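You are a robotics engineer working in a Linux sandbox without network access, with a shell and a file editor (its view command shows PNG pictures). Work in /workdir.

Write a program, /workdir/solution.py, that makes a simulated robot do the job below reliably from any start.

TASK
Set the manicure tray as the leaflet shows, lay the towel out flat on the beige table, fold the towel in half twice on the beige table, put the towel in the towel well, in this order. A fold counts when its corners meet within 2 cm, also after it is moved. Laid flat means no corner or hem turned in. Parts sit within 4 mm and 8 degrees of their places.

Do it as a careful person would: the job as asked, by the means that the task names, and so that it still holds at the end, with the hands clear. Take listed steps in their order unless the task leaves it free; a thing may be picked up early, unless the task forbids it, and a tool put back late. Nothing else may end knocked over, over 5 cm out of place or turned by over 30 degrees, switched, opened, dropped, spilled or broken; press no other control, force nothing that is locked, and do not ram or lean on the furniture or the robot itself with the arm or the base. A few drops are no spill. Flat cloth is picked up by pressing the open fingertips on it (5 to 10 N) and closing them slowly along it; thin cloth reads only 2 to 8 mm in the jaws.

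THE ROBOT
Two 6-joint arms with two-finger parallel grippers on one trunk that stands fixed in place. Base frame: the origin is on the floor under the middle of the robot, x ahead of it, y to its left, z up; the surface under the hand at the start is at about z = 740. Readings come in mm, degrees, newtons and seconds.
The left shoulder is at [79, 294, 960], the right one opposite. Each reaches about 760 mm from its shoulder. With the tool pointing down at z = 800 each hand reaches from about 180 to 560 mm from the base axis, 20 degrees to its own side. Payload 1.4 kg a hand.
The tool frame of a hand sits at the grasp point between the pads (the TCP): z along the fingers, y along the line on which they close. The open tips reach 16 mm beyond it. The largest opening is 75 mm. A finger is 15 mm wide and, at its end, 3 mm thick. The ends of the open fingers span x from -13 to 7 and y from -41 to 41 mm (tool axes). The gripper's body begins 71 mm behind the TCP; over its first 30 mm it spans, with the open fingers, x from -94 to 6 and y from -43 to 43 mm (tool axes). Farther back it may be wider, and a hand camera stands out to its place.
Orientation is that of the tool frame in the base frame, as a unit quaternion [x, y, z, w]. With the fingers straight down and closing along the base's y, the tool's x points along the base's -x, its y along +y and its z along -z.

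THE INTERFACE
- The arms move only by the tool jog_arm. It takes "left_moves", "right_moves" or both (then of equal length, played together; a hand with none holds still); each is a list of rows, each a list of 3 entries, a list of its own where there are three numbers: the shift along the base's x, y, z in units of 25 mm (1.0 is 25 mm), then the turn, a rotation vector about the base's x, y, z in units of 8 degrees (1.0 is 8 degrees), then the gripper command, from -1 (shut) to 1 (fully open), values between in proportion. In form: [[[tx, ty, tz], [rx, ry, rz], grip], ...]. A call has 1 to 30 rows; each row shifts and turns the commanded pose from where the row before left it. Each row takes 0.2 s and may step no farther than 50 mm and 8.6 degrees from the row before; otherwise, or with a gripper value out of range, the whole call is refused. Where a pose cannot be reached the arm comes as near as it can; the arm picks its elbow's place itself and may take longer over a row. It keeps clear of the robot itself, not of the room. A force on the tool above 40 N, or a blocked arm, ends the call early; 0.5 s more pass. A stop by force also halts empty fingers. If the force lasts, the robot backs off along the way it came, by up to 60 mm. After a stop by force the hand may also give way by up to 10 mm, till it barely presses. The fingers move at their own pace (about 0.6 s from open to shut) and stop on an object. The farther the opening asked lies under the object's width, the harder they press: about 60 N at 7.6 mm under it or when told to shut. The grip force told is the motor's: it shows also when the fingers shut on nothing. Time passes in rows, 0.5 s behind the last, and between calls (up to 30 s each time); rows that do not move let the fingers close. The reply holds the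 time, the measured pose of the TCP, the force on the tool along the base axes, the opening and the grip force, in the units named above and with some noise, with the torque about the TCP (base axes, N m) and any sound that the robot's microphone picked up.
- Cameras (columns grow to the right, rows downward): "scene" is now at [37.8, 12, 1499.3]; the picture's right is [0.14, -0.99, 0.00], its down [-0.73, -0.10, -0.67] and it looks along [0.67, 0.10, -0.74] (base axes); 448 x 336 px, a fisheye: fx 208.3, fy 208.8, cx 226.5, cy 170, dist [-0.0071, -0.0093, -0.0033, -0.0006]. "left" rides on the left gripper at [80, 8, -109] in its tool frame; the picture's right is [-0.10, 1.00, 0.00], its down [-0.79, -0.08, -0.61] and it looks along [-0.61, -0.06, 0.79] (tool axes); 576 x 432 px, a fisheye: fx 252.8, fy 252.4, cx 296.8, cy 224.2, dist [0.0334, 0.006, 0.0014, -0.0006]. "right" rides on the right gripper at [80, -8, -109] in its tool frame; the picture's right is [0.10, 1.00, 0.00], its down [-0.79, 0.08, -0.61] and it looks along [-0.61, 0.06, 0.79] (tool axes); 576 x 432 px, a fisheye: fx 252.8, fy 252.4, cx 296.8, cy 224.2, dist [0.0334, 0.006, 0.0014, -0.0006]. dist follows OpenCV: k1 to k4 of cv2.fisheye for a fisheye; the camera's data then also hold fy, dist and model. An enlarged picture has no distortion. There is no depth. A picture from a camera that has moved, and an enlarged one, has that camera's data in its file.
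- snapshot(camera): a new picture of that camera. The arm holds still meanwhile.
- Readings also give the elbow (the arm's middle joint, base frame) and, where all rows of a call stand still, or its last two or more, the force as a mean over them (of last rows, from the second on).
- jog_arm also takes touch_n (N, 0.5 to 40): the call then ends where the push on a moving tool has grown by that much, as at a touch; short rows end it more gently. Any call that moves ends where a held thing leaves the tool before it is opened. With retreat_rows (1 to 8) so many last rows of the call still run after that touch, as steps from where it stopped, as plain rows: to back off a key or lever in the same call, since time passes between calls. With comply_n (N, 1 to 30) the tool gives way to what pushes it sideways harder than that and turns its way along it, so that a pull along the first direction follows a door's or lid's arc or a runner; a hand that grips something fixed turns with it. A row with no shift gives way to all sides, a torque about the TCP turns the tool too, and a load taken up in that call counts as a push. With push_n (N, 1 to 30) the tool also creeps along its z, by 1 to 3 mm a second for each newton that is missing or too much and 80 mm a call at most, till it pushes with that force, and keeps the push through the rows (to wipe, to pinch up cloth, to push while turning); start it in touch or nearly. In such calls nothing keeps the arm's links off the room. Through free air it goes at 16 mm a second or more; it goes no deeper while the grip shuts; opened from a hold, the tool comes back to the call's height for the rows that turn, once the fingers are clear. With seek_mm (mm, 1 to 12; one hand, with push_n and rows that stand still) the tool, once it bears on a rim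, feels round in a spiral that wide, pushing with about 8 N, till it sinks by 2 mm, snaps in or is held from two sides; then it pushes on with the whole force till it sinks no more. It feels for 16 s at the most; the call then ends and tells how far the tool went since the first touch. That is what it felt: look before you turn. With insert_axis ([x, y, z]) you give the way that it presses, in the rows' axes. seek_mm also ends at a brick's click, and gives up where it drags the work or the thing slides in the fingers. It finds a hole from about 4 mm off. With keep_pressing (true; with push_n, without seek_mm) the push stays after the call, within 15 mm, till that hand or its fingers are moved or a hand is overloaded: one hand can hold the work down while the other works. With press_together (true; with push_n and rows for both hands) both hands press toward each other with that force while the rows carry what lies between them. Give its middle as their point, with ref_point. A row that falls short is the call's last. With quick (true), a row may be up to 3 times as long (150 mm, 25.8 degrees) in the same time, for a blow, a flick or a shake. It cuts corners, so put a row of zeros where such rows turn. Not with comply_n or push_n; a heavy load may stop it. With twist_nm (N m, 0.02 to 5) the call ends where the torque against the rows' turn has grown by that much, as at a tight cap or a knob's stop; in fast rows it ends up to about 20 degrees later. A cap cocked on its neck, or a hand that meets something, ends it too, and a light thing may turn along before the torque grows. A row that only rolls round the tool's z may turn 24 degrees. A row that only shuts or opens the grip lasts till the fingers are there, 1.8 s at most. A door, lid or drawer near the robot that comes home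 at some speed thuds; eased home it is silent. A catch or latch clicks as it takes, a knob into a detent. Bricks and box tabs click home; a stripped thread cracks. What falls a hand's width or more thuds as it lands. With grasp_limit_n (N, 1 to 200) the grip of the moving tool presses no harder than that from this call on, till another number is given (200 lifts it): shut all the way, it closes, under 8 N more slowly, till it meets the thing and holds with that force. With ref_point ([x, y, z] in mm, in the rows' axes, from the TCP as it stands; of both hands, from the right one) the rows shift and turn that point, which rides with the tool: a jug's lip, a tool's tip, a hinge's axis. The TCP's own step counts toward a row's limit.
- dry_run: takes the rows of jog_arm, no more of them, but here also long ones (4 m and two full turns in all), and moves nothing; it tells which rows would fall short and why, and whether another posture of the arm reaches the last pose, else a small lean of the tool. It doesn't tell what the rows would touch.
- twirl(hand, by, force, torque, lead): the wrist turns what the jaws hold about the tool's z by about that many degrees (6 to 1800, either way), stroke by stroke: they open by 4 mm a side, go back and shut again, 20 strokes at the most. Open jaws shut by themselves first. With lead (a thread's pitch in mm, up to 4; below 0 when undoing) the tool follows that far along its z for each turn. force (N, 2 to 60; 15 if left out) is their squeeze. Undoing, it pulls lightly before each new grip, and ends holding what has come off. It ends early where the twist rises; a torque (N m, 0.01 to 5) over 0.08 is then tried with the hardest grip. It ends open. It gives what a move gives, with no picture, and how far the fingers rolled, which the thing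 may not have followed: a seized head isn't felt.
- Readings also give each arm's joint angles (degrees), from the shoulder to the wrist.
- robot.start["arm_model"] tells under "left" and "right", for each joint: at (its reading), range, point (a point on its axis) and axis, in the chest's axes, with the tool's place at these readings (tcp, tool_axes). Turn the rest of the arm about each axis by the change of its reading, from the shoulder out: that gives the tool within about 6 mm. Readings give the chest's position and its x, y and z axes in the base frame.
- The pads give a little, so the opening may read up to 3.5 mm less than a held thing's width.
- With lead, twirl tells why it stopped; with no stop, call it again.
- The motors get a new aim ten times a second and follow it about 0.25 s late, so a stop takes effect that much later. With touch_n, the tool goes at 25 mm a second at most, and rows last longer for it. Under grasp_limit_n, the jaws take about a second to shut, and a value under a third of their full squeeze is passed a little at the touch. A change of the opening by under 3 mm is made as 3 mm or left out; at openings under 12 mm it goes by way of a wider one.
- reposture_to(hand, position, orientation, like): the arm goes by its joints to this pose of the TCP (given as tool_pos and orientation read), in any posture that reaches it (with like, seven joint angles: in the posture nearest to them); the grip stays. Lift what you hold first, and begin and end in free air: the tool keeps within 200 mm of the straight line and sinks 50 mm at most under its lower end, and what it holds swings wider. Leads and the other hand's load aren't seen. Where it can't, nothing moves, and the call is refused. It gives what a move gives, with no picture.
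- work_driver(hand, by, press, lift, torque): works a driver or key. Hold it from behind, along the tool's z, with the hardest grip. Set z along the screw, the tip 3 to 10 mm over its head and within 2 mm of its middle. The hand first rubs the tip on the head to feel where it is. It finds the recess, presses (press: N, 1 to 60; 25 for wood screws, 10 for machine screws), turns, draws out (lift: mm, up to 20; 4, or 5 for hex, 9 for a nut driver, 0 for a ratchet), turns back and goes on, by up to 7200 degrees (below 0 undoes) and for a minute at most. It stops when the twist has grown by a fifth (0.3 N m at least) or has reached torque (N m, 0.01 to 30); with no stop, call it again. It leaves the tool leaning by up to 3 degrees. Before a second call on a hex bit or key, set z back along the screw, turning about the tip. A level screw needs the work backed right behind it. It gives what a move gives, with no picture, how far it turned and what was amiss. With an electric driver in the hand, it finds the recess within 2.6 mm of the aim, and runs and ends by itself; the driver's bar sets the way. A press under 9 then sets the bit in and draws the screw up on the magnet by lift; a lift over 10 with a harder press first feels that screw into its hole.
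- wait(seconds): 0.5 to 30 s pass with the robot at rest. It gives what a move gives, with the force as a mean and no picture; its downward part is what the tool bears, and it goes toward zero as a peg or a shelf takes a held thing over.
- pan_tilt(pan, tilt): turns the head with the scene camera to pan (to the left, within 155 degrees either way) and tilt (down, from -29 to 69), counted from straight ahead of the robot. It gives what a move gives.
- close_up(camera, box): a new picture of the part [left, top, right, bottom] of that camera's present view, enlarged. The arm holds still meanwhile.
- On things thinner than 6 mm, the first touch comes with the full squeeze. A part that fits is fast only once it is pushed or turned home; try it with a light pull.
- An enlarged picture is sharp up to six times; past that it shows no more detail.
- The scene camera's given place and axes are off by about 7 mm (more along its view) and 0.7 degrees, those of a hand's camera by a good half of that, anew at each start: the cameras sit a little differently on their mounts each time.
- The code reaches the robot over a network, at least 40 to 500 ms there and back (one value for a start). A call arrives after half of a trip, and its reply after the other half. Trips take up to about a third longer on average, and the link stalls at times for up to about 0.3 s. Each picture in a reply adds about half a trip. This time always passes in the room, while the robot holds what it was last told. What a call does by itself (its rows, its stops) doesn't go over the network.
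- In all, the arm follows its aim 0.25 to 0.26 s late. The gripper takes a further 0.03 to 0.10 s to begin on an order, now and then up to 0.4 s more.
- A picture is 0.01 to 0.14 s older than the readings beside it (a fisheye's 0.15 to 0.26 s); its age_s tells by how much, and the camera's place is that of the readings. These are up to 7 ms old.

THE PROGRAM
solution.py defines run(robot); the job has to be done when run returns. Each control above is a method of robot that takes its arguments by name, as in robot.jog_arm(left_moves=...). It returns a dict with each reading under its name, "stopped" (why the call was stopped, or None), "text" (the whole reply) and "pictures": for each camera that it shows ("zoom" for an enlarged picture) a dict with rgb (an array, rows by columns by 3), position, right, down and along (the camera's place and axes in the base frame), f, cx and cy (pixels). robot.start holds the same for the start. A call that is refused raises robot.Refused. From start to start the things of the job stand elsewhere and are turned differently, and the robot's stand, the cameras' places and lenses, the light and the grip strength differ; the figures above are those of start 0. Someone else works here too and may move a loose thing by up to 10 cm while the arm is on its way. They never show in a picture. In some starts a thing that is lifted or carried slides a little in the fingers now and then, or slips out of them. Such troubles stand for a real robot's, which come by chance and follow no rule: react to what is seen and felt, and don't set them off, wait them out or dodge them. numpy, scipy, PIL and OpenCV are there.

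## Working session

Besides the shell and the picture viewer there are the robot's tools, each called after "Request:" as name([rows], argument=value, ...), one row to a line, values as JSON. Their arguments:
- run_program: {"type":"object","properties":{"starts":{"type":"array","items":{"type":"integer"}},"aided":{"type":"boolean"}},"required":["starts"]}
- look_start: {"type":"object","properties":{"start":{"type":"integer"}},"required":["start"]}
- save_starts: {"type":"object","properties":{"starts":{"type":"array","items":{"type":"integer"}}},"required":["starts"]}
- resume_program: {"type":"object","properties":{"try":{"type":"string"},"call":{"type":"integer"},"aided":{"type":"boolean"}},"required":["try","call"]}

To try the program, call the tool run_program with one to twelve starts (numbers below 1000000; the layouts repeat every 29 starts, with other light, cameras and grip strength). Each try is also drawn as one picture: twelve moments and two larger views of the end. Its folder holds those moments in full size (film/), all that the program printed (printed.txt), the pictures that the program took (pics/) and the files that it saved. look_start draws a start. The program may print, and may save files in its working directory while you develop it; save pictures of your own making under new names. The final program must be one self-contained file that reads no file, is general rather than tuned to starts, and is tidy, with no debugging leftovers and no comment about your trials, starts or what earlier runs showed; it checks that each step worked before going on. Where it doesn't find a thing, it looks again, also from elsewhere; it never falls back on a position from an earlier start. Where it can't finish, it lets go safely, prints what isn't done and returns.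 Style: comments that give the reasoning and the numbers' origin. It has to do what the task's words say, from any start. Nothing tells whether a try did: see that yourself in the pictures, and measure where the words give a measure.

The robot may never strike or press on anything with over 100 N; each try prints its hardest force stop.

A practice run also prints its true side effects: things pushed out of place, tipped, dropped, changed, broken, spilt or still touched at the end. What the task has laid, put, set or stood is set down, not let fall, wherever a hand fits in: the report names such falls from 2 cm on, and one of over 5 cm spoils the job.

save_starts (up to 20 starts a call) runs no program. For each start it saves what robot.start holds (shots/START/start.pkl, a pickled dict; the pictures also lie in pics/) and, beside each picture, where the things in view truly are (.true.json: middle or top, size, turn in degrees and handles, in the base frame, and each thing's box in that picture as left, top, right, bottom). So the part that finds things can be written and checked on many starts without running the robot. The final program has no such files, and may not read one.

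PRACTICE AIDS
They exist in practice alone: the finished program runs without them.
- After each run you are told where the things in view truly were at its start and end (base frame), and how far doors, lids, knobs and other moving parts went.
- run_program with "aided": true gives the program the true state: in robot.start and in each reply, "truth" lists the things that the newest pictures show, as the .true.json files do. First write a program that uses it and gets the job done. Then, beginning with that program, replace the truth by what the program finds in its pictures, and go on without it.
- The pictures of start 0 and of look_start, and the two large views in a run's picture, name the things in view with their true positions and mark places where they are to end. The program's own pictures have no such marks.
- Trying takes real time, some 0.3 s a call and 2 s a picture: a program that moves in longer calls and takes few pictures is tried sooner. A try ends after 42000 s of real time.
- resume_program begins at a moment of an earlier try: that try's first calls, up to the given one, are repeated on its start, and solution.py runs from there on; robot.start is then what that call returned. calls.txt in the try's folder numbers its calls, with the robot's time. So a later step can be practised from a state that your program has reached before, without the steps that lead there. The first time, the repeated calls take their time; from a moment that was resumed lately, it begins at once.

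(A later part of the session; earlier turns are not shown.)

```bash
cd /workdir && cat src/n_towel.py
```

```text
TOWEL_LONG, TOWEL_SHORT = 332.0, 260.0
DEPTH, INSET = 40.0, 15.0                       # a corner is pinned this far behind its hem and from its side
HANG = TOWEL_LONG - DEPTH
LEFT_SHOULDER, RIGHT_SHOULDER = np.array([60.0, 300.0]), np.array([60.0, -300.0])


class Outline:
    """The towel's outline on the table, in mm, with its pointed places."""

    def __init__(self, points):
        self.points = points                    # 1 mm apart, anticlockwise
        self.area = abs(cv2.contourArea(points.astype(np.float32)))
        self.middle = points.mean(0)

    def angles(self, span):
        """The inner angle at each point between the points span mm before and after it."""
        back, on = np.roll(self.points, span, 0) - self.points, np.roll(self.points, -span, 0) - self.points
        return np.degrees(np.arctan2(on[:, 0] * back[:, 1] - on[:, 1] * back[:, 0], (on * back).sum(1))) % 360

    def tips(self):
        sharp = self.angles(6) + self.angles(10) + self.angles(18)
        least = sharp == ndimage.minimum_filter1d(sharp, 41, mode="wrap")
        return [Tip(self, k) for k in np.nonzero(least & (self.angles(10) < 140))[0]]

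    def end(self, way):
        """The tip that lies farthest that way; a sharp one may lie 30 mm short of a blunt one."""
        return max(self.tips() + [Tip(self, (self.points @ way).argmax())], key=lambda tip: tip.xy @ way + 30 * (tip.angle < 110))

    def nearest(self, xy):
        return np.linalg.norm(self.points - xy, axis=1).argmin()

    def edge_hold(self, k):
        """A hold on a straight side, where one layer lies or two."""
        inward = left_of(unit(self.points[(k + 25) % len(self.points)] - self.points[k - 25]))
        return self.points[k] + DEPTH * inward, inward, DEPTH + 14, 1.5, 20

    def stretch(self, first, last):
        """The points from one index on to another."""
        return self.points[np.arange(first, first + (last - first) % len(self.points) + 1) % len(self.points)]

    def bow(self, first, last):
        """How far the outline from one tip on to another strays from the straight line."""
        return np.abs((self.stretch(first.index, last.index) - first.xy) @ left_of(unit(last.xy - first.xy))).max()

    def rectangle(self):
        """Middle, the axis nearest to the base's x, and the sizes along and across it."""
        middle, sizes, turn = cv2.minAreaRect(self.points.astype(np.float32))
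        swap = abs(wrap(turn, 180)) > 45
        return np.array(middle), rz(wrap(turn, 90))[:2, 0], np.array(sizes[::-1] if swap else sizes)

    def sides(self):
        """Like rectangle, but with the left and right sides as they run in the near half: the tube at a crease stands
        15 mm high, and so seems to jut out."""
        middle, ahead, (length, _) = self.rectangle()
        u, v = ((self.points - middle) @ np.c_[ahead, left_of(ahead)]).T
        left, right = (np.median(v[(np.abs(u + length / 4 - 8) < length / 4 - 8) & (v * side > 40)]) for side in (1, -1))
        return middle + (left + right) / 2 * left_of(ahead), ahead, np.array([length, left - right])


class Tip:
    """A pointed place on an outline. It is crisp if two straight hems meet there squarely."""

    def __init__(self, outline, index):
        self.index, self.xy = index, outline.points[index]
        before, after = outline.stretch(index - 45, index - 8), outline.stretch(index + 8, index + 45)
        self.inward = unit(unit(before[20] - self.xy) + unit(after[-21] - self.xy))
        if self.inward @ left_of(after[0] - before[-1]) < 0:
            self.inward = -self.inward
        self.hems = ways = unit(before[:10].mean(0) - before[-10:].mean(0)), unit(after[-10:].mean(0) - after[:10].mean(0))
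        self.angle = math.degrees(math.acos(np.clip(ways[0] @ ways[1], -1, 1)))
        blunt = max(abs((self.xy - side.mean(0)) @ left_of(way)) for side, way in zip((before, after), ways))
        self.crisp = bool(abs(self.angle - 90) < 17 and blunt < 5)

    def holds(self):
        """Holds that close across the tip, where it is wider than the open jaws."""
        return [(mm, self.xy + mm * self.inward, left_of(self.inward), 46.0, 0, 90) for mm in (32, 50)]


class Hem:
    """Two corners, in the outline's order, by which the hands can hang the towel up, and the ways to hold each.

    A hold is (inset from the end, place, inward, opening, layers, give). The best ones sweep one layer up from
    the hem of a corner that lies square; the others close on a point near the tip, from any side."""

    def __init__(self, first, last):
        self.length = np.linalg.norm(last.xy - first.xy)
        along = (last.xy - first.xy) / self.length
        self.inward, self.ends = left_of(along), []
        for tip, way, (own_way, own_inward) in ((first, along, first.hems[::-1]), (last, -along, last.hems)):
            square = [(mm, tip.xy + DEPTH * own_inward + mm * own_way, own_inward, DEPTH + 14, 1, 30) for mm in (INSET, 30, 48)]
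            self.ends.append(square * int(tip.crisp and own_way @ way > 0.7)
                             + [(0.7 * hold[0], hold[1], self.inward, *hold[3:]) for hold in tip.holds()])
        # The right hand takes the end that is nearer to it.
        self.sense = 1 if np.linalg.norm(first.xy - RIGHT_SHOULDER) > np.linalg.norm(last.xy - RIGHT_SHOULDER) else -1
        self.ends = self.ends[::-self.sense]
        self.holds = self.across = self.beside = None


def begun_hem(outline):
    """The hem that runs to the left from a heap's nearest corner.

    It is followed for 195 mm, well short of its other corner, where the next hem lies
    beneath. As it may be turned under there, two layers are taken."""
    corner = outline.end(np.array([-1.0, 0.0]))
    before = np.linalg.norm(outline.stretch(corner.index + 1, corner.index)[::-1] - corner.xy, axis=1)
    end = Tip(outline, (corner.index - (before > min(195, before.max() - 5)).argmax()) % len(before))
    hem = Hem(end, corner)
    hem.ends[int(hem.sense > 0)] = [(TOWEL_SHORT - 1.06 * hem.length, end.xy + 27 * hem.inward, hem.inward, 56.0, 2, 30)]
    return hem


def hems_from(outline, corner):
    """The hems from a known corner to the crisp tips that point at it, the shortest first."""
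    tips = [tip for tip in outline.tips() if tip.crisp and 190 < np.linalg.norm(tip.xy - corner.xy) < TOWEL_LONG + 20
            and max(way @ unit(corner.xy - tip.xy) for way in tip.hems) > 0.8]
    hems = [Hem(tip, corner) if tip.inward @ left_of(corner.xy - tip.xy) > 0 else Hem(corner, tip) for tip in tips]
    return sorted(hems, key=lambda hem: hem.length)


def whole_hems(outline):
    """The short hems that show from corner to corner, the nearest first. A wavy one is up to 28 mm shorter."""
    tips = [tip for tip in outline.tips() if tip.crisp]
    hems = [Hem(a, b) for a in tips for b in tips if -28 < np.linalg.norm(a.xy - b.xy) - TOWEL_SHORT < 22
            and outline.bow(a, b) < 22 and a.hems[1] @ unit(b.xy - a.xy) > 0.85 and b.hems[0] @ unit(a.xy - b.xy) > 0.85]
    return sorted(hems, key=lambda hem: -hem.inward[0])


class Site:
    """A place for the flat towel: its near right corner, and the ways along and across it."""

    def __init__(self, origin, ahead):
        self.origin, self.ahead, self.left = np.array(origin), np.array(ahead), left_of(ahead)

    def at(self, along, across):
        return self.origin + along * self.ahead + across * self.left

    def reach(self, radius):
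        """How far along the right hem the right hand gets, within this radius of its shoulder."""
        d = self.at(0, INSET) - RIGHT_SHOULDER
        return math.sqrt(max(radius ** 2 - (d @ self.left) ** 2, 0.0)) - d @ self.ahead


def sites(rig, length):
    """Sites between the tray and the wall with their costs, the best first.

    They are turned so that the right hand reaches along all of one: it gets 740 mm from its
    shoulder in the air, and 650 mm on the table."""
    x, y, turn = combinations(np.arange(230, 365, 10.0), np.arange(0, 340, 8.0), np.arange(-20, 11, 5.0))
    axes, origin = rz(turn), np.c_[x, y, np.full(len(x), CLOTH_Z)]

    def place(along, across):
        return origin + along * axes[..., 0] + across * axes[..., 1]

    border = np.array([place(u, 0) for u in range(0, length + 1, 30)] + [place(u, v) for u in (0, length) for v in range(0, 261, 52)])
    things = np.min([solid.distance(border) for name, solid in rig.room.solids.items() if name != "wall"], (0, 1))
    front, wall = border[..., 0].min(0) - rig.front, rig.side - border[..., 1].max(0)
    short = [(740 - np.linalg.norm(place(length, INSET)[:, :2] - RIGHT_SHOULDER, axis=1), 1.0), (things - 30, 0.4), (front - 28, 0.5),
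             (630 - np.linalg.norm(place(DEPTH, INSET)[:, :2] - RIGHT_SHOULDER, axis=1), 2.0), (wall - 50, np.where(x < rig.front + 215, 1.0, 0.3)),
             (things - 10, 20.0), (front - 12, 5.0), (wall - 10, 5.0), (x - 245, 0.3), (-turn, 0.5 * (length > TOWEL_LONG))]
    cost = 0.3 * np.abs(turn) + 0.05 * x + 0.01 * y - sum(weight * np.minimum(room, 0) for room, weight in short)
    return [(cost[k], Site(origin[k, :2], axes[k, :2, 0])) for k in np.argsort(cost)[:200]]


class Towel:
    def __init__(self, rig):
        self.rig, self.hands = rig, ClothHands(rig)
        self.left, self.right = rig.arms["left"], rig.arms["right"]
        self.site = self.patch = self.plan = None

    def choose_site(self):
        """A site at which both hands can take the near corners, even if these land 15 mm off."""
        best = np.inf, None
        for cost, site in sites(self.rig, 360):
            for arm, across in ((self.right, INSET), (self.left, TOWEL_SHORT - INSET)):
                for along, off in ((DEPTH - 15, -8), (DEPTH + 15, 15)):
                    ways = cost < best[0] and self.hands.pinches(arm, site.at(along, across + off), site.ahead, DEPTH + 14, 1, 30)
                    cost += 0.1 * ways[0].cost if ways else 40
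            best = min(best, (cost, site), key=lambda choice: choice[0])
        return best[1]

    @staticmethod
    def purple(rgb, table):
        c = log_colour(rgb) - table
        return np.minimum(c[..., 2] - c[..., 1], 3 * (c[..., 0] - c[..., 1]) + 0.3)

    def look(self, z=CLOTH_Z - 1):
        self.rig.rest_both()
        return self.rig.look_round(lambda: self.see(z))

    def rough_plan(self):
        return Plan(self.rig.overview(), (100, -700), (950, 640), CLOTH_Z, 4.0)

    def see(self, z=CLOTH_Z - 1):
        rig, plan = self.rig, self.rough_plan()
        self.patch = self.purple(plan.rgb, rig.table_colour()) > 0.25
        rough = self.outline(plan, rig.table_colour()).points
        low, high = rough.min(0) - 25, rough.max(0) + 25
        view = rig.close_view(np.array([[x, y, CLOTH_Z] for x in (low[0], high[0]) for y in (low[1], high[1])]), 0)
        self.plan = Plan(view, low, high, z, 0.7)
        return self.outline(self.plan, rig.table_colour())

    def still_there(self):
        """Raises if over 15 square cm of purple now show more than 16 mm from where it was seen."""
        now = self.purple(self.rough_plan().rgb, self.rig.table_colour()) > 0.4
        if (ndimage.binary_opening(now, iterations=2) & ~ndimage.binary_dilation(self.patch, iterations=4)).sum() > 95:
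            raise Trouble("the towel has been moved")

    def outline(self, plan, table):
        """The outline of the largest purple patch, drawn half way between its colour and the table's."""
        score = cv2.GaussianBlur(self.purple(plan.rgb, table) * plan.seen, (0, 0), 0.8)
        level = 0.5 * np.median(score[score > 0.3]) if (score > 0.3).any() else 1.0
        rings = cv2.findContours((score > level).astype(np.uint8), cv2.RETR_EXTERNAL, cv2.CHAIN_APPROX_NONE)[0]
        ring = max(rings, key=cv2.contourArea, default=None)
        if ring is None or cv2.contourArea(ring) * plan.mm ** 2 < 2000:
            raise Trouble("the towel is not in view")
        ring = ring[:, 0] if cv2.contourArea(ring, oriented=True) > 0 else ring[::-1, 0]
        ring = ndimage.gaussian_filter1d(plan.to_mm(ring), 1.2, axis=0, mode="wrap")
        along = np.r_[0, np.cumsum(np.linalg.norm(np.diff(np.vstack([ring, ring[:1]]), axis=0), axis=1))]
        return Outline(np.array([np.interp(np.arange(0, along[-1]), along[:-1], c, period=along[-1]) for c in ring.T]).T)

    def is_flat(self, outline):
        sizes = np.sort(outline.rectangle()[2])
        return (sum(tip.crisp for tip in outline.tips()) == 4 and outline.area > 0.92 * sizes.prod()
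                and outline.area > 0.955 * TOWEL_LONG * TOWEL_SHORT)

    def plan_hem(self, hem, site=None):
        """Picks a hold for each hand such that both fit at once; tells whether there is such a pair."""
        site, hands = site or self.site, self.hands
        goals = [(site.at(DEPTH + 15, across), hem.sense * site.ahead) for across in (INSET, TOWEL_SHORT - INSET)]
        best = np.inf
        for right_inset, *right in hem.ends[0]:
            # The best pinch at each pitch: the steeper ones leave the left hand more room.
            for pinch in list({way.pitch: way for way in hands.pinches(self.right, *right, goals[0])[::-1]}.values())[::-1]:
                joints = [self.right.inverse(*pose) for pose in (pinch.hover(), pinch.pose(10.0))]
                centres, radii = arm_shapes(self.right, joints, pinch.opening)
                shapes = [(centres[:, k], radii + 3) for k in (0, 1)]
                for left_inset, *left in hem.ends[1]:
                    # Each mm of cloth that hangs beyond a hand counts like one of crowding.
                    cost = pinch.cost + 2 * (right_inset + left_inset) + 60 * ((not right[3]) + (not left[3]))
                    ways = hands.pinches(self.left, *left, goals[1], shapes) if cost + 8 < best else []
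                    if ways and cost + ways[0].cost < best:
                        best, hem.beside = cost + ways[0].cost, shapes
                        hem.holds = {self.right: (*right, goals[0]), self.left: (*left, goals[1])}
                        hem.across = {self.right: right_inset, self.left: TOWEL_SHORT + 4 - left_inset}
        return best < np.inf

    def take_hem(self, hem):
        self.hands.take(self.left, *hem.holds[self.left], hem.beside, self.still_there)
        self.hands.take(self.right, *hem.holds[self.right], check=self.still_there)
        self.hands.carry({arm: [self.hands.holding(arm) + 60 * UP] for arm in hem.holds}, 22)

    def carry_hem(self, hem, way, step, level=0, still=2, site=None):
        """Both hands take the held hem through points given as (along the site, height)."""
        site = site or self.site
        ways = {arm: np.array([at(site.at(along, hem.across[arm]), TABLE_Z + height)
                               for along, height in way]) for arm in (self.right, self.left)}
        # High up, the left hand has to pass the window sill.
        high = (ways[self.left][:, 2] > 900) & (ways[self.left][:, 0] < self.rig.front + 290)
        ways[self.left][high, 1] = np.minimum(ways[self.left][high, 1], self.rig.side - 66)
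        self.hands.carry(ways, step, {arm: hem.sense * site.ahead for arm in ways}, level, still)

    def lay_down(self, hem, hang):
        """Lays what hangs from both hands toward the robot, dragging it a little to smooth it."""
        far = min(hang + 95, self.site.reach(738))
        self.carry_hem(hem, [(far / 2, HANG + 55), (far, hang + 40)], 24, still=4)
        self.carry_hem(hem, [(far - 5, hang + 10), (far - 150, hang - 55), (DEPTH + 60, 70), (DEPTH + 2, DROP)], 16, 1)
        self.hands.settle()
        self.hands.let_go({self.right: -self.site.ahead, self.left: -self.site.ahead})

    def lay_flat(self, hem):
        self.take_hem(hem)
        self.lay_down(hem, HANG)

    def lay_across(self, hem):
        """Hangs the towel from any two corners and lays it down: then a hem runs ahead from the right one."""
        self.take_hem(hem)
        span = np.linalg.norm(self.hands.holding(self.left) - self.hands.holding(self.right))
        hem.across = {self.right: 25.0, self.left: min(35 + span, max(self.rig.side - 60 - self.site.origin[1], 245))}
        self.lay_down(hem, 265.0)

    def turn_over(self, hem):
        """Hangs the towel from a short hem and lays it away from the robot: the free hem comes to lie near.

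        The way falls slowly at first, so that the free hem trails and is not overrun."""
        self.take_hem(hem)
        self.carry_hem(hem, [(40, HANG + 60), (-20, HANG + 60)], 24, still=4)
        far, end = min(HANG + 20, self.site.reach(730)), min(HANG + 20, self.site.reach(675))
        self.carry_hem(hem, [(-10, HANG + 25), (180, HANG - 50), (far, max(60, HANG + 60 - far)), (end, 16)], 16, 1)
        self.hands.let_go({self.right: self.site.ahead, self.left: self.site.ahead}, 40.0)

    def pull(self, hold, way, turn):
        """The left hand drags the towel along the table by one hold, and turns with it."""
        arm, inward = self.left, rz(turn)[:2, :2] @ hold[1]
        self.hands.take(arm, *hold, check=self.still_there)
        start = self.hands.holding(arm)[:2]
        self.hands.carry({arm: [at(start + 15 * unit(way), TABLE_Z + 22), at(start + way, TABLE_Z + DROP)]}, 14, {arm: inward}, 1)
        self.hands.let_go({arm: -inward * (hold[3] > 0)})

    def crowding(self, points, room, front):
        """By how many mm these points (any number of sets) lack so much room to things, and to the table's front."""
        rig, raised = self.rig, np.concatenate([points, np.full_like(points[..., :1], CLOTH_Z)], -1)
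        things = np.min([solid.distance(raised) for solid in rig.room.solids.values()], 0)
        return np.maximum(np.maximum(room - things, rig.front + front - points[..., 0]), 0).max(-1)

    def out_of_reach(self, ends):
        """Roughly by how many mm two hands fail to get at these pairs of points."""
        ends = np.stack([ends, ends[..., ::-1, :]])
        right, left = ends[..., 0, :], ends[..., 1, :]
        lacks = [np.linalg.norm(right - RIGHT_SHOULDER, axis=-1) - 590, np.linalg.norm(left - LEFT_SHOULDER, axis=-1) - 560,
                 255 - np.linalg.norm(left - LEFT_SHOULDER, axis=-1), 285 - ends[..., 0].min(-1),
                 2 * (np.abs(wrap(direction(left - right) - 65)) - 45)]
        return (np.maximum(lacks, 0).sum(0) + 2.5 * self.crowding(ends, 60, 55)).min(0)

    def plan_shift(self, outline, hem):
        """The pull that brings the hem best within reach of both hands, or None.

        The towel slides as one sheet, and the point that trails is its centre of percussion."""
        ends = np.array([end[0][1] for end in hem.ends])
        gyration = np.mean(np.sum((outline.points - outline.middle) ** 2, 1)) / 2
        holds = [hold[1:] for end in hem.ends for hold in end[:2]]
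        holds += [outline.edge_hold(k) for k in np.nonzero(outline.angles(45) > 160)[0][::35]]
        holds = [(hold, outline.middle - r * gyration / (r @ r)) for hold in holds for r in [hold[0] - outline.middle]]
        askew, length = combinations(np.arange(-60, 61, 10.0), np.arange(30, 201, 15.0))
        best = self.out_of_reach(ends) + 2 * self.crowding(outline.points[::20], 15, 15) - 5, None
        for hold, trailing in holds:
            lever = hold[0] - trailing
            ways = length[:, None] * (rz(askew)[:, :2, :2] @ unit(lever))
            turns = askew - 2 * np.degrees(np.arctan(np.tan(np.radians(askew / 2)) * np.exp(-length / np.linalg.norm(lever))))
            moved = (hold[0] + ways)[:, None] + (np.vstack([ends, hold[0], outline.points[::20]]) - hold[0]) @ rz(-turns)[:, :2, :2]
            cost = (self.out_of_reach(moved[:, :2]) + self.crowding(moved[:, 2:3], 60, 45) + 2 * self.crowding(moved[:, 3:], 15, 15)
                    + np.maximum(np.linalg.norm(moved[:, 2] - LEFT_SHOULDER, axis=1) - 600, 0) + 0.06 * length + 0.1 * np.abs(askew))
            k = cost.argmin()
            ways_in = cost[k] < best[0] and self.hands.pinches(self.left, *hold)
            if ways_in and cost[k] + 0.1 * ways_in[0].cost < best[0]:
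                best = cost[k] + 0.1 * ways_in[0].cost, (hold, ways[k], turns[k])
        return best[1]

    def shift(self, *pull):
        self.pull(*pull)

    def smooth(self, outline):
        """Drags a towel that is nearly flat by one short hem: waves and rolled hems behind it run out.

        It goes away from the robot if it lies near, else back to the site."""
        middle, ahead, (length, _) = outline.rectangle()
        short = self.site.at(length / 2 + 20, TOWEL_SHORT / 2) - middle
        way = short if short @ ahead < -45 else ahead * np.clip(2 * (TOWEL_LONG - length) + 60, 70, 130)
        self.pull(outline.edge_hold(outline.nearest(middle + ahead * np.sign(way @ ahead) * length / 2)), way, 0.0)

    def draw_out(self, hold):
        """Hangs the towel from one point and lays it toward the robot. What hung lowest, and now trails, is a corner.

        The hanging cone is stiff and slants by up to 170 mm the way it lay, so the hand turns it to point ahead."""
        arm, site = self.left, self.site
        far, turned = site.at(min(400, 690 - site.origin[0]), 150), {arm: site.left}
        self.hands.take(arm, *hold, (site.at(200, 100), site.left), check=self.still_there)
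        start = self.hands.holding(arm)
        self.hands.carry({arm: [start + 60 * UP, at(0.7 * start[:2] + 0.3 * far, TABLE_Z + 340), at(far, TABLE_Z + 420)]}, 26, turned, still=4)
        way = [at(far - 90 * site.ahead, TABLE_Z + 290), at(site.at(105, 65), TABLE_Z + 80), at(site.at(55, 50), TABLE_Z + 22)]
        self.hands.carry({arm: way}, 20, turned)
        self.hands.let_go({arm: -site.ahead}, 40.0, 12.0)

    def draw_corner(self, hold):
        """The same by a corner, so that the opposite corner trails."""
        self.draw_out(hold)

    def next_step(self, outline, done, folded):
        """What the towel's outline allows next, and with what; done are the steps so far, None for a failed one.

        A pinch takes all the layers under it, so only tips are pinched, and each step bares those for the next:
        any tip, a corner, two opposite corners, the corners of a long hem, of a short one, and of the other short one."""
        last, ahead = done[-1] if done else None, self.site.ahead
        length, width = outline.rectangle()[2]
        if (outline.area > 0.8 * TOWEL_LONG * TOWEL_SHORT and length > width and not self.is_flat(outline)
                and (last == self.lay_flat or done[-2:] == [self.lay_flat, self.smooth])):
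            return self.smooth, (outline,)
        hems = whole_hems(outline) * (done[-2:] != [None] * 2 and not folded)
        for hem in hems:
            if self.plan_hem(hem):
                if hem.sense > 0 and all(hold[3] for hold in hem.holds.values()) and done[-2:] != [self.lay_flat] * 2:
                    return self.lay_flat, (hem,)
                if done[-3:] != [self.turn_over] * 3:
                    return self.turn_over, (hem,)
        pull = hems and outline.area > 0.5 * TOWEL_LONG * TOWEL_SHORT and done[-3:] != [self.shift] * 3 and self.plan_shift(outline, hems[0])
        if pull:
            return self.shift, pull
        if not folded and len(done) < 3 and set(done) <= {None, self.shift}:
            hem = begun_hem(outline)
            if self.plan_hem(hem):
                return self.turn_over, (hem,)
            # The corner is out of the right hand's reach, or lies on the tray: it trails when the hem is drawn away.
            corner, hold, goal = hem.ends[0][-1][1], hem.ends[1][0][1:], self.site.at(130, 225)
            if self.hands.pinches(self.left, *hold):
                return self.shift, (hold, goal - hold[0], wrap(direction(goal - corner) - direction(hold[0] - corner)))
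        if last in (self.draw_corner, self.lay_across) and done[-3:] != [self.lay_across] * 3:
            corner = outline.end(-ahead - 0.7 * self.site.left)
            hems = hems_from(outline, corner)
            for hem in hems + [Hem(corner, outline.end(ahead))]:
                if hem.length > 190 and self.plan_hem(hem):
                    # Bowed, a long hem still spans 285 mm.
                    return self.turn_over if hem in hems and hem.length < 274 else self.lay_across, (hem,)
        tips = sorted(outline.tips(), key=lambda tip: -np.linalg.norm(tip.xy - outline.middle))
        corners = [outline.end(ahead)] * (last in (self.draw_out, self.draw_corner)) + [tip for tip in tips if tip.crisp] * (not folded)
        choices = [(step, hold) for step, some in ((self.draw_corner, corners), (self.draw_out, tips)) for tip in some
                   for hold in [hold[1:] for hold in tip.holds() if self.hands.pinches(self.left, *hold[1:])][:1]]
        choices.append((self.draw_out, (outline.middle, self.site.left, 60.0, 0, 90)))
        # After each failed step the next hold is tried.
        failed = len(done) - max((k + 1 for k, step in enumerate(done) if step), default=0)
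        step, hold = choices[failed % len(choices)]
        return step, (hold,)

    def put_down(self):
        """After a mishap: lowers what is still held on to the table, and lets go."""
        for arm in list(self.hands.held):
            if arm.opening < EMPTY:
                self.hands.let_go({arm: np.zeros(2)}, 40.0)
        held = list(self.hands.held)
        if held and max(self.hands.holding(arm)[2] for arm in held) > TABLE_Z + 40:
            if len(held) == 2:
                self.hands.let_go({held.pop(held.index(self.right)): np.zeros(2)}, 40.0)
            arm, end = held[0], self.site.at(60, 90 if held[0] is self.left else 30)
            self.rig.go_rest("right" if arm is self.left else "left")
            height = self.hands.holding(arm)[2] - TABLE_Z
            far = end + self.site.ahead * min(height, 200)
            self.hands.carry({arm: [at(far, TABLE_Z + max(height, 60)), at(end, TABLE_Z + 20)]}, 20)
        if held:
            self.hands.let_go({arm: np.zeros(2) for arm in held}, 40.0)
```

```bash
cd /workdir && cat src/g_rig.py
```

```text
HEAD_POSE = dict(pan=0, tilt=60)                # puts the table in the middle of the fisheye's picture


def tray_pose(place):
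    """Axes and origin of the tray from its x, y and turn."""
    return rz(place[2]), np.array([place[0], place[1], TABLE_Z])


def fit_tray(view, place, filled=(), search=0.0, near=False):
    R, p = tray_pose(place)
    fit = TrayFit(view, view.R.T @ R, view.R.T @ (p - view.p), filled)
    return (fit.search(search) if search else fit).refine(doubt=2.0 if near else 30.0)


def tray_place(fit):
    """The x, y and turn of the tray that a fit stands for."""
    R, p = fit.view.R @ fit.R, fit.view.p + fit.view.R @ fit.t
    return np.array([p[0], p[1], math.degrees(math.atan2(R[1, 0], R[0, 0]))])


def commonest(pixels):
    """Log colour of the commonest hue among these pixels: that of the bare table."""
    colours = log_colour(pixels)
    chroma = colours[:, :2] - colours[:, 1:]
    near = spatial.distance.cdist(chroma[::10], chroma) < 0.05
    return np.median(colours[near[near.sum(1).argmax()]], 0)


class Plan:
    """A picture redrawn from straight above, true for things at height z."""

    def __init__(self, view, low, high, z, mm=1.0):
        self.low, self.mm = np.array(low, float), mm
        x, y = np.meshgrid(np.arange(low[0], high[0], mm), np.arange(low[1], high[1], mm))
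        self.xy = np.dstack([x, y])
        px = view.project(np.dstack([x, y, np.full_like(x, z)]))
        self.seen = view.inside(px)
        self.rgb = cv2.remap(view.rgb, px.astype(np.float32), None, cv2.INTER_LINEAR)

    def to_mm(self, px):
        return self.low + np.asarray(px, float) * self.mm

    def to_px(self, xy):
        return (np.asarray(xy, float)[..., :2] - self.low) / self.mm


class Rig:
    """Both arms and the head camera, brought to one frame by pictures of the tray."""

    def __init__(self, robot):
        self.robot = robot
        self.arms = {hand: Arm(robot, hand) for hand in SIDE}
        self.arms["left"].other, self.arms["right"].other = self.arms["right"], self.arms["left"]
        self.head_fix = np.zeros(3), np.eye(3)
        self.tray = None
        self.wide = None
        self.room = Room(self.arms)
        self.front = self.side = None

    def rest_joints(self, hand):
        """Raised and drawn back, where the arm hides nothing from the head camera."""
        return np.array([0.0, -45.0, 5.0, -35.0, 0.0, 0.0])

    def _head_view(self, pic):
        view = View(pic)
        view.p, view.R = view.p + view.R @ self.head_fix[0], view.R @ self.head_fix[1]
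        return view

    def overview(self):
        self.wide = self._head_view(self.robot.snapshot(camera="scene")["pictures"]["scene"])
        return self.wide

    def close_view(self, points, border=4):
        box = box_around(self.wide, points, border, 74)
        return self._head_view(self.robot.close_up(camera="scene", box=box)["pictures"]["zoom"])

    def look_round(self, find):
        """What find() gives; if it fails, it is tried again with the head turned other ways."""
        try:
            return find()
        except Trouble:
            for pan, tilt in ((25, 50), (-25, 50)):
                self.robot.pan_tilt(pan=pan, tilt=tilt)
                try:
                    self.overview()
                    return find()
                except Trouble:
                    continue
                finally:
                    self.robot.pan_tilt(**HEAD_POSE)
                    self.overview()
            return find()

    def table_colour(self):
        plan = Plan(self.wide, (270, -600), (600, 400), TABLE_Z, 6.0)
        return commonest(plan.rgb[plan.seen])

    def tray_corners(self, place=None):
        R, p = tray_pose(self.tray if place is None else place)
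        return np.array([[a * TRAY_HALF[0], b * TRAY_HALF[1], TRAY_TOP]
                         for a, b in ((-1, -1), (1, -1), (1, 1), (-1, 1))]) @ R.T + p

    def find_tray(self, filled=()):
        """Finds the tray anywhere on the table from the head; returns its fit."""
        self.overview()
        plan = Plan(self.wide, (150, -500), (800, 450), TABLE_Z + TRAY_TOP, 4.0)
        c = log_colour(plan.rgb) - self.table_colour()
        # Wood is 0.33 warmer than the table; everything else here is cooler or far redder.
        wood = (np.abs(warmth(c) - 0.42) < 0.25) & (np.abs(c[..., 0] - c[..., 1] - 0.15) < 0.2)
        wood = wood.astype(np.float32)
        grid = np.dstack(np.meshgrid(np.arange(-55, 56), np.arange(-55, 56))) * plan.mm
        best = -1e9
        for turn in range(0, 180, 3):
            beyond = (np.abs(grid @ rz(turn)[:2, :2]) - TRAY_HALF).max(2)
            score = cv2.filter2D(wood, -1, (beyond < 0) - 1.0 * ((beyond > 4) & (beyond < 24)))
            if score.max() > best:
                best = score.max()
                place = np.r_[plan.to_mm(np.unravel_index(score.argmax(), score.shape)[::-1]), turn]
        view = self.close_view(self.tray_corners(place))
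        fits = [fit_tray(view, place + [0, 0, flip + d], filled).refine((14, 9, 6, 4, 3, 2, 2))
                for flip in (0, 180) for d in (-3, 0, 3)]
        fit = max(fits, key=lambda f: f.count)
        if fit.share < 0.55 or fit.count < 180 - 11 * len(filled):
            raise Trouble("the tray is not in view")
        return fit

    def find_table(self):
        """Finds the table's front and left edges, and with them the wall and the window sill.

        The wall stands 15 mm behind the left edge; the sill juts out by 50 mm."""
        view = self.close_view(np.array([[150.0, 100.0, TABLE_Z], [150.0, 620.0, TABLE_Z], [750.0, 620.0, TABLE_Z]]))
        plan = Plan(view, (120, 120), (700, 660), TABLE_Z, 2.0)
        c = cv2.GaussianBlur(log_colour(plan.rgb), (0, 0), 0.8)
        x, y = plan.xy[0, :, 0], plan.xy[:, 0, 1]
        # The grey wall is about 0.25 cooler than the table.
        cooler = np.median(warmth(c[:-8, x > 300]) - warmth(c[8:, x > 300]), 1) * (y[4:-4] > 340)
        if cooler.max() < 0.08:
            raise Trouble("the table's edge is not in view")
        self.side = float(y[4:-4][cooler > 0.9 * cooler.max()].mean()) - 4
        # In front, the table's rim is the last step from dark to light; beyond it only shadows vary.
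        light = c[y < self.side - 20].mean(2)
        lighter = np.percentile(light[:, 6:] - light[:, :-6], 35, axis=0) * (x[3:-3] < 340)
        peaks = (lighter == ndimage.maximum_filter1d(lighter, 7)) & (lighter > min(0.15, 0.9 * lighter.max()))
        self.front = float(x[3:-3][peaks].max())
        self.room.solids["wall"] = upright_box([-600, self.side + 12, 0], [1500, self.side + 500, 2500])
        self.room.solids["sill"] = upright_box([-600, self.side - 38, 985], [self.front + 200, self.side + 500, 1035])

    def set_tray(self, place):
        self.tray = place
        R, p = tray_pose(place)
        self.room.solids["tray"] = Solid(p, R, np.r_[TRAY_HALF, TRAY_TOP])

    def survey_poses(self, hand):
        """Varied poses, well above everything, from which the hand camera sees the tray."""
        rng, side, found = np.random.default_rng(0), SIDE[hand], []
        for _ in range(900):
            p = np.array([rng.uniform(230, 480), self.tray[1] + side * rng.uniform(-40, 260), rng.uniform(915, 960)])
            heading = math.degrees(math.atan2(p[1] - 300 * side, p[0] - 60))
            R = tool_R(heading, rng.uniform(-15, 30), rng.uniform(-20, 20)) @ rz(rng.uniform(-90, 90))
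            mount_p, mount_R = self.arms[hand].mount
            eye = p + R @ mount_p
            seen = (self.tray_corners() - eye) @ R @ mount_R
            # In the camera's axes the gripper hides what lies below the picture's middle.
            across, down = np.degrees(np.arctan2(seen[:, :2], seen[:, 2:])).T
            if (joint_margin(inverse(hand, p, R)) > 6 and eye[2] > 960 and max(eye[1], p[1], (p - R @ TCP_FROM_WRIST)[1]) < 300 and np.abs(across).max() < 62
                    and down.min() > -52 and down.mean() < -8):
                found.append(inverse(hand, p, R))
        found = [q for q, gap in zip(found, self.room.gaps(self.arms[hand], found, 75.0) if found else ()) if gap > 35]
        if len(found) < 12:
            raise Trouble("the tray cannot be seen from the %s hand" % hand)
        found, chosen = np.array(found), [0]
        scaled = found / found.std(0)
        while len(chosen) < 12:
            chosen.append(int(np.linalg.norm(scaled[:, None] - scaled[chosen], axis=2).min(1).argmax()))
        tour, left = [self.arms[hand].joints()], [found[i] for i in chosen]
        while left:
            tour.append(left.pop(int(np.argmin([np.linalg.norm(q - tour[-1]) for q in left]))))
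        return tour[1:]

    def _solve(self, samples):
        """Least squares for the tray's place and both arms' corrections."""
        hands, n = list(SIDE), len(CORRECTION_START)

        def misfit(x):
            tray_R, tray_p = tray_pose(x[:3])
            out = [(x[:3] - self.tray) / [15.0, 15.0, 1.5]]
            fixes = {hand: x[3 + i * n:3 + (i + 1) * n] for i, hand in enumerate(hands)}
            feet = {hand: footing(hand, fixes[hand]) for hand in hands}
            out += [(fix - CORRECTION_START) / CORRECTION_SPREAD for fix in fixes.values()]
            for hand, q, lean, fit_R, fit_t in samples:
                p, R = forward(hand, corrected_joints(q, lean, fixes[hand]))
                foot_R, foot_t = feet[hand]
                p, R = foot_R @ p + foot_t, foot_R @ R
                mount_p, mount_R = self.arms[hand].camera_in_tool(fixes[hand])
                seen_R = tray_R @ fit_R.T @ mount_R.T
                seen_p = tray_p - tray_R @ fit_R.T @ fit_t - seen_R @ mount_p
                # One picture tells the tool's pose to about 0.6 mm and 0.12 degrees.
                turn = seen_R @ R.T
                out += [(p - seen_p) / 0.6, np.degrees((turn - turn.T)[[2, 0, 1], [1, 2, 0]] / 2) / 0.12]
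            return np.concatenate(out)

        start = np.concatenate([self.tray] + [self.arms[hand].fix for hand in hands])
        result = optimize.least_squares(misfit, start, loss="soft_l1", f_scale=2.0, max_nfev=25, x_scale="jac")
        self.tray = result.x[:3]
        for i, hand in enumerate(hands):
            self.arms[hand].set_fix(result.x[3 + i * n:3 + (i + 1) * n])

    def _fix_head(self, fit):
        """Shifts and turns the head camera on its mount so that it sees the tray where it is."""
        view = fit.view
        R, p = tray_pose(self.tray)
        given_R, given_t = view.R.T @ R, view.R.T @ (p - view.p)
        turn = rotvec(fit.R @ given_R.T)
        seen = np.r_[fit.t - rot(turn) @ given_t, turn]
        # The mount is off by about 7 mm and 0.7 degrees; edges err together, hence the 0.1.
        prior = np.diag([1 / 7.0 ** 2] * 3 + [1 / 0.012 ** 2] * 3)
        d = np.linalg.solve(0.1 * fit.info + prior, 0.1 * fit.info @ seen)
        shift, turn = -rot(d[3:]).T @ d[:3], rot(d[3:]).T
        self.head_fix = self.head_fix[0] + self.head_fix[1] @ shift, self.head_fix[1] @ turn

    def go_rest(self, hand):
        arm = self.arms[hand]
        if np.abs(arm.joints() - self.rest_joints(hand)).max() > 5:
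            self.room.travel(arm, self.rest_joints(hand), step=45.0)
            # The robot's record of the command creeps away from this one by some 0.03 mm a call.
            arm.resume(arm.reply)

    def rest_both(self):
        """The right arm goes first, as it may pen the left one in at the wall; else the other way round."""
        try:
            self.go_rest("right")
        except Trouble:
            self.go_rest("left")
            self.go_rest("right")
        self.go_rest("left")

    def calibrate(self):
        self.robot.pan_tilt(**HEAD_POSE)
        self.rest_both()
        for _ in range(3):
            before = self.tray = tray_place(self.look_round(self.find_tray))
            samples = []
            for hand, arm in self.arms.items():
                for q in self.survey_poses(hand):
                    try:
                        self.room.travel(arm, q)
                    except Trouble:
                        continue
                    arm.jaws(75, rows=2)
                    fit = fit_tray(arm.look(), before, search=7.0)
                    if fit.share > 0.65 and fit.count > 170:
                        samples.append((hand, arm.q, arm.lean, fit.R, fit.t))
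                self.go_rest(hand)
            fit = self.look_round(self.find_tray)
            moved = np.abs(wrap(tray_place(fit) - before)) > [3.0, 3.0, 0.7]
            enough = all(sum(s[0] == hand for s in samples) >= 6 for hand in SIDE)
            if enough and not moved.any():
                self._solve(samples)
                self._fix_head(fit)
                self.overview()
                self.set_tray(self.tray)
                return self.look_round(self.find_table)
        raise Trouble("the cameras could not be set against the tray")
```

```bash
cd /workdir && cat exp26.py && cat b.sh bf.sh sm.sh && cat tools/replay.py && cat /tmp/t21.py && ls runs/061_start23 | head -30
```

```text
def run(robot):
    robot=Counted(robot); rig=load_cal(robot); tell_stops(rig); S=fake_set(rig,robot)
    try:
        S.make_room(); F=Folding(S); T=F.towel; F.follow_tray(); spy(robot,T,False); watch(robot,T)
        print('site',T.site.origin,'%.0f'%direction(T.site.ahead),'fold',F.side,F.site.origin,'%.0f'%direction(F.site.ahead),rig.front,rig.side); capped(T,10)
        F.finish(); print('DONE')
    except (Trouble,SystemError) as e: print('TROUBLE',e)
    except Exception:
        import traceback; print('EXC',traceback.format_exc()[-700:])
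#!/bin/bash
cd /workdir; python - > /tmp/cals.py <<'E'
import glob,pickle,numpy as np
L=lambda x: x.tolist() if isinstance(x,np.ndarray) else [L(y) for y in x] if isinstance(x,(list,tuple)) else x
d={f.split('start')[1].split('/')[0]:L(pickle.load(open(f,'rb'))) for f in sorted(glob.glob('runs/*/cal.pkl'))}
print('CALS=%r'%list(d.values()))
E
cat /tmp/cals.py tools/devcloth.py $1 > /tmp/e.py; python tools/build.py /tmp/e.py $2
#!/bin/bash
# full job with logging
cd /workdir; (sed 's/^def run(/def main(/' src/z_main.py; cat ${1:-exp30.py}) > /tmp/full.py; ./b.sh /tmp/full.py $2
#!/bin/bash
# one-line summaries of a batch
cd /workdir; b=${1:-$(ls runs | tail -1 | cut -c1-3)}; date
for d in $(ls -d runs/${b}_* | sort -t t -k3 -n); do s=${d#*start}; echo "== $s (L$((s%29))): $(grep -E ' call [0-9]+ t [0-9]+ \[\[' $d/log.txt | awk '{printf "%s ", $1}')"
grep -E 'PARTS|^Tray|STOP |EXC|CAP|^Towel|^Stopped|^Done|^Not done|DONE|TROUBLE' $d/log.txt | cut -c1-110 | tr '\n' '|'; echo
python3 - $d <<'P'
import sys,re
L=open(sys.argv[1]+'/log.txt').read().split('\n'); o=[]
for a,b in zip(L,L[1:]):
    if b.startswith('   GAPS'):
        g=sorted(map(float,re.search(r'\[(.*?)\]',b).group(1).split())); o.append('%s %d'%(a.split()[0][:6],g[1] if a.startswith('first') else g[-1]))
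print('   gaps',*o)
P
done
# rig and outline of a recorded look, on an ideal robot
__name__='x'
exec(open('/workdir/tools/plan_test.py').read())
_dev=open('/workdir/tools/dev.py').read(); exec(_dev[:_dev.index('_log = open')])
import glob
def at_look(batch,n,k):
    d=f'/workdir/runs/{batch}_start{n}'; cks=sorted((f for f in glob.glob(d+'/ck_[0-9]*.pkl')),key=lambda f:int(f.split('ck_')[1][:-4]))
    m=M2(n%29); rig=unflat(pickle.load(open(cks[k],'rb'))[1],m,{}); a,b=rig.arms.values(); a.other,b.other=b,a
    for h,a in rig.arms.items(): m.pose[h]=a.command=forward(h,a.to_reading(rig.rest_joints(h))); a.read(m.rep())
    t=pickle.load(open(sorted(glob.glob(d+'/t[0-9][0-9].pkl'))[k],'rb'))
    return m,rig,Outline(t[2]),t[3]
exec(open('/workdir/tools/replay.py').read())
for n in (88,95,97,104,105,107,109,110,111):
    m,rig,o,c=at_look('059',n,2); S=Setting(rig); S.follow_tray=lambda:None; F=Folding(S); T=F.towel; T.still_there=lambda:None; F.follow_tray()
    T.see=lambda: poly([F.site.at(20,0),F.site.at(200,0),F.site.at(200,260),F.site.at(20,260)])
    step,args=F.choose(o,[T.turn_over,T.lay_flat]); H=T.hands; lg=H.let_go
    def let(ways,*a):
        print(n,F.side,[(x.hand,H.held[x].pitch,round(H.held[x].cost),round(math.degrees(math.acos(min(1,x.pose()[1][2]@H.held[x].R[2]))))) for x in ways])
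    H.let_go=let; step(*args)
calls.txt
ck_17.pkl
ck_51.pkl
film
film.png
log.txt
pics
printed.txt
solution.py
t01.pkl
t01.png
t02.pkl
t02.png
```

```bash
cd /workdir && cat tools/gaps.py && python tools/gaps.py 060 061 && cat tools/comp2.py
```

```text
# layer offsets: fold 1 (along, outward=toward stay side) of the stay and moved top corners; fold 2 and well relative to the bottom stay corner
import sys,re,glob,numpy as np
np.set_printoptions(precision=0,suppress=True)
for d in sorted(sum((glob.glob('/workdir/runs/%s_*'%b) for b in sys.argv[1:]),[]),key=lambda d:(d.split('/')[-1][:3],int(d.split('start')[1].split('_')[0]))):
    L=open(d+'/log.txt').read().split('\n'); side=None; out=[]; roles=None
    for l in L:
        if l.startswith('site'): side=int(re.search(r'fold (-?1)',l).group(1))
        m=re.match(r'(first_fold|second_fold|put_in_well) call \d+ t \d+ (\[\[.*?\]\]).*rect \[ *(\d+)\. +(\d+)\.\]',l)
        if not m or side is None: continue
        c=np.array(eval(m.group(2)),float); rect=m.group(3)+'x'+m.group(4)
        if m.group(1)=='first_fold':
            o=np.argsort(c[:,1]); R,Lf=o[:2],o[2:]
            pair=lambda k: (k[0],k[1]) if c[k[0],2]<c[k[1],2] or (c[k[0],2]==c[k[1],2] and None) else (k[1],k[0])
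            bl,tl=pair(Lf); br=[k for k in R if (k-bl)%2][0]; tr=[k for k in R if k!=br][0]
            left=c[bl,:2]-c[br,:2]; left/=np.linalg.norm(left); ah=np.array([left[1],-left[0]]); A=np.c_[ah,-side*left]
            roles=(br,tr,tl,bl) if side>0 else (bl,tl,tr,br)
            bs,ts,tm,bm=roles; out.append('F1 %s Ts%s Tm%s'%(rect,((c[ts]-c[bs])[:2]@A).round().astype(int).tolist(),((c[tm]-c[bm])[:2]@A).round().astype(int).tolist())); last=c
        elif roles:
            bs,ts,tm,bm=roles
            if m.group(1)=='put_in_well':
                # turn with the packet: from the corners to the middle
                mid=None
                for l2 in L:
                    pass
                import pickle
                t=pickle.load(open(sorted(glob.glob(d+'/t[0-9][0-9].pkl'))[-1],'rb')); import cv2
                mid,sz,turn=cv2.minAreaRect(t[2].astype(np.float32)); u=np.array([np.cos(np.radians(turn)),np.sin(np.radians(turn))]); v=np.array([-u[1],u[0]])
                if sz[0]<sz[1]: u,v=v,u
                r=np.array(mid)-c[:,:2].mean(0); A=np.c_[u*np.sign(r@u),-v*np.sign(r@v)]
            rel=((c-c[bs])[:,:2]@A).round().astype(int); g=max(np.linalg.norm(a[:2]-b[:2]) for a in c for b in c)
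            out.append('%s %s Ts%s Tm%s Bm%s z%d =%d'%('F2' if m.group(1)[0]=='s' else 'W',rect,rel[ts].tolist(),rel[tm].tolist(),rel[bm].tolist(),c[bm,2]-c[bs,2],g))
    print(d.split('start')[1],'%+d'%(side or 0),' | '.join(out).replace(', ',','))
118 -1 F1 175x274 Ts[4,8] Tm[-4,11] | F2 185x147 Ts[4,9] Tm[4,9] Bm[15,-10] z29 =21 | W 179x137 Ts[4,10] Tm[-5,8] Bm[1,-6] z22 =16
119 -1 F1 174x274 Ts[3,9] Tm[-7,14] | F2 180x145 Ts[1,8] Tm[-3,6] Bm[1,-8] z22 =16 | W 141x174 Ts[7,9] Tm[-5,9] Bm[1,-7] z21 =17
120 -1 F1 179x282 Ts[0,10] Tm[-16,17]
121 -1 F1 174x269 Ts[1,2] Tm[1,7] | F2 183x143 Ts[1,2] Tm[1,4] Bm[-2,-15] z23 =19 | W 178x140 Ts[1,0] Tm[3,6] Bm[-2,-17] z21 =22
123 -1 F1 174x281 Ts[8,10] Tm[-4,15] | F2 180x142 Ts[6,10] Tm[-4,3] Bm[1,2] z17 =12 | W 177x137 Ts[7,14] Tm[-3,3] Bm[0,0] z17 =16
125 -1 F1 173x272 Ts[-2,9] Tm[-3,15] | F2 176x145 Ts[0,8] Tm[-2,6] Bm[0,-8] z22 =16 | W 172x137 Ts[7,10] Tm[-6,5] Bm[-4,-11] z18 =24
127 -1 F1 174x275 Ts[2,11] Tm[-8,15] | F2 179x144 Ts[2,11] Tm[1,10] Bm[9,1] z23 =12 | W 177x139 Ts[6,11] Tm[-3,7] Bm[1,-3] z22 =14
128 -1 F1 175x270 Ts[-1,3] Tm[1,4] | F2 182x147 Ts[-1,1] Tm[-1,14] Bm[-2,-6] z22 =20 | W 171x138 Ts[1,1] Tm[-4,10] Bm[-2,-11] z19 =20
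130 -1 F1 175x275 Ts[3,9] Tm[-8,16] | F2 181x146 Ts[2,9] Tm[0,9] Bm[7,-3] z23 =13 | W 141x174 Ts[6,11] Tm[-8,8] Bm[1,-5] z22 =16
137 +1 F1 173x269 Ts[-1,-2] Tm[-2,5] | F2 182x146 Ts[-2,-2] Tm[-1,20] Bm[-1,5] z21 =22 | W 181x143 Ts[0,2] Tm[4,23] Bm[-2,8] z16 =23
141 -1 F1 176x281 Ts[7,12] Tm[-11,19] | F2 185x144 Ts[4,13] Tm[1,7] Bm[16,1] z21 =17 | W 180x141 Ts[2,14] Tm[-14,7] Bm[1,2] z34 =17
143 -1 F1 174x278 Ts[4,5] Tm[-4,8] | F2 178x145 Ts[0,5] Tm[-4,3] Bm[-1,-10] z23 =15 | W 184x139 Ts[5,9] Tm[3,7] Bm[3,-9] z22 =17
0 -1 F1 174x274 Ts[5,8] Tm[-6,12] | F2 180x144 Ts[4,7] Tm[-4,21] Bm[1,9] z22 =21 | W 143x173 Ts[5,4] Tm[-4,16] Bm[1,3] z19 =16
1 -1 F1 178x279 Ts[9,13] Tm[-15,22] | F2 185x140 Ts[9,13] Tm[2,7] Bm[16,2] z24 =16 | W 138x178 Ts[0,11] Tm[-11,4] Bm[2,-1] z18 =14
4 -1 F1 174x277 Ts[8,5] Tm[-6,9] | F2 181x149 Ts[2,5] Tm[-1,7] Bm[2,-7] z24 =14 | W 178x140 Ts[2,7] Tm[-3,10] Bm[-3,-8] z23 =18
5 +1 F1 172x272 Ts[3,4] Tm[-4,8] | F2 181x145 Ts[1,5] Tm[-2,19] Bm[-1,5] z21 =18 | W 173x142 Ts[-5,4] Tm[-12,13] Bm[-17,-1] z15 =18
6 -1 
12 -1 F1 176x272 Ts[7,6] Tm[-9,11] | F2 186x145 Ts[5,4] Tm[-1,9] Bm[5,-7] z22 =17 | W 171x139 Ts[4,4] Tm[-8,5] Bm[-2,-13] z22 =18
16 -1 F1 177x283 Ts[10,14] Tm[-14,20] | F2 188x147 Ts[8,14] Tm[6,17] Bm[22,6] z24 =22 | W 141x170 Ts[9,15] Tm[3,18] Bm[20,9] z23 =22
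19 +1 F1 174x270 Ts[5,2] Tm[-5,8] | F2 184x142 Ts[2,2] Tm[4,14] Bm[4,-3] z22 =17 | W 144x170 Ts[2,7] Tm[4,15] Bm[1,-6] z22 =21
21 +1 F1 178x269 Ts[-1,-2] Tm[-13,5] | F2 191x145 Ts[-5,-1] Tm[2,19] Bm[9,1] z22 =21 | W 183x145 Ts[-3,-1] Tm[6,24] Bm[4,1] z20 =25
23 +1 
26 +1 F1 175x269 Ts[1,-2] Tm[-8,5] | F2 182x141 Ts[-1,-3] Tm[-3,7] Bm[0,-12] z24 =19 | W 145x173 Ts[-1,4] Tm[-3,11] Bm[-4,-17] z23 =27
28 -1 
import sys,re,glob,numpy as np
I=lambda a: str(np.round(a).astype(int).tolist()).replace(', ',',')
rows=[]
for d in sorted(sum((glob.glob('/workdir/runs/%s_*'%b) for b in sys.argv[1:]),[]),key=lambda d:(d.split('/')[-1][:3],int(d.split('start')[1]))):
    L=open(d+'/log.txt').read().split('\n'); prev=None; pin={}; let=None
    for l in L:
        if l.startswith('site'): side=int(re.search(r'fold (-?1)',l).group(1))
        m=re.match(r' pinch (\w+) \[ *([\d.-]+) +([\d.-]+) *\].*yaw (-?\d+) tilt (\d+) -> ([\d.]+)',l)
        if m: pin=(np.array([float(m.group(2)),float(m.group(3))]),int(m.group(4)),int(m.group(5)),m.group(6))
        m=re.match(r"  let (\[.*?'\]) (\[\[.*?\]\]) (\[\[.*\]\])",l)
        if m: let=(m.group(1),np.array(eval(m.group(2)),float),np.array(eval(m.group(3)),float))
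        m=re.match(r'(\w+) call \d+ t \d+ (\[\[.*?\]\]).*rect \[ *(\d+)\. +(\d+)\.\]',l)
        if not m: continue
        c=np.array(eval(m.group(2)),float)
        if m.group(1)=='second_fold':
            p=prev; o=np.argsort(p[:,1]); R,Lf=o[:2],o[2:]
            bs=c[:,2].argmin() if c[:,2].min()<744 and (c[:,2]<744).sum()==1 else None
            if bs is None: continue
            ts=[k for k in (R if bs in R else Lf) if k!=bs][0]; bm=[k for k in range(4) if k not in (bs,ts) and (k-bs)%2][0]; tm=6-bs-ts-bm
            out=(p[bs]-p[bm])[:2]; out/=np.linalg.norm(out); ah=np.array([out[1],-out[0]]); ah*=np.sign(ah[0]); A=np.c_[ah,out]
            f=lambda a,b:(a[:2]-b[:2])@A
            print(d.split('/')[-1][1:3],d.split('start')[1],'%+d'%side,'Tm1',I(f(p[tm],p[bm])),'pin',I(f(pin[0],p[bm])),'y%d'%pin[1],pin[3],'Bs moved',I(f(let[2][bs],p[bs])),I(f(c[bs],let[2][bs])),'hold',I(f(let[1][0],let[2][bs])),'at let Tm',I(np.r_[f(let[2][tm],let[1][0]),let[2][tm][2]-740]),'Bm',I(np.r_[f(let[2][bm],let[1][0]),let[2][bm][2]-740]),'land Tm',I(f(c[tm],let[1][0])),'Bm',I(f(c[bm],let[1][0])),m.group(4))
        prev=c
```

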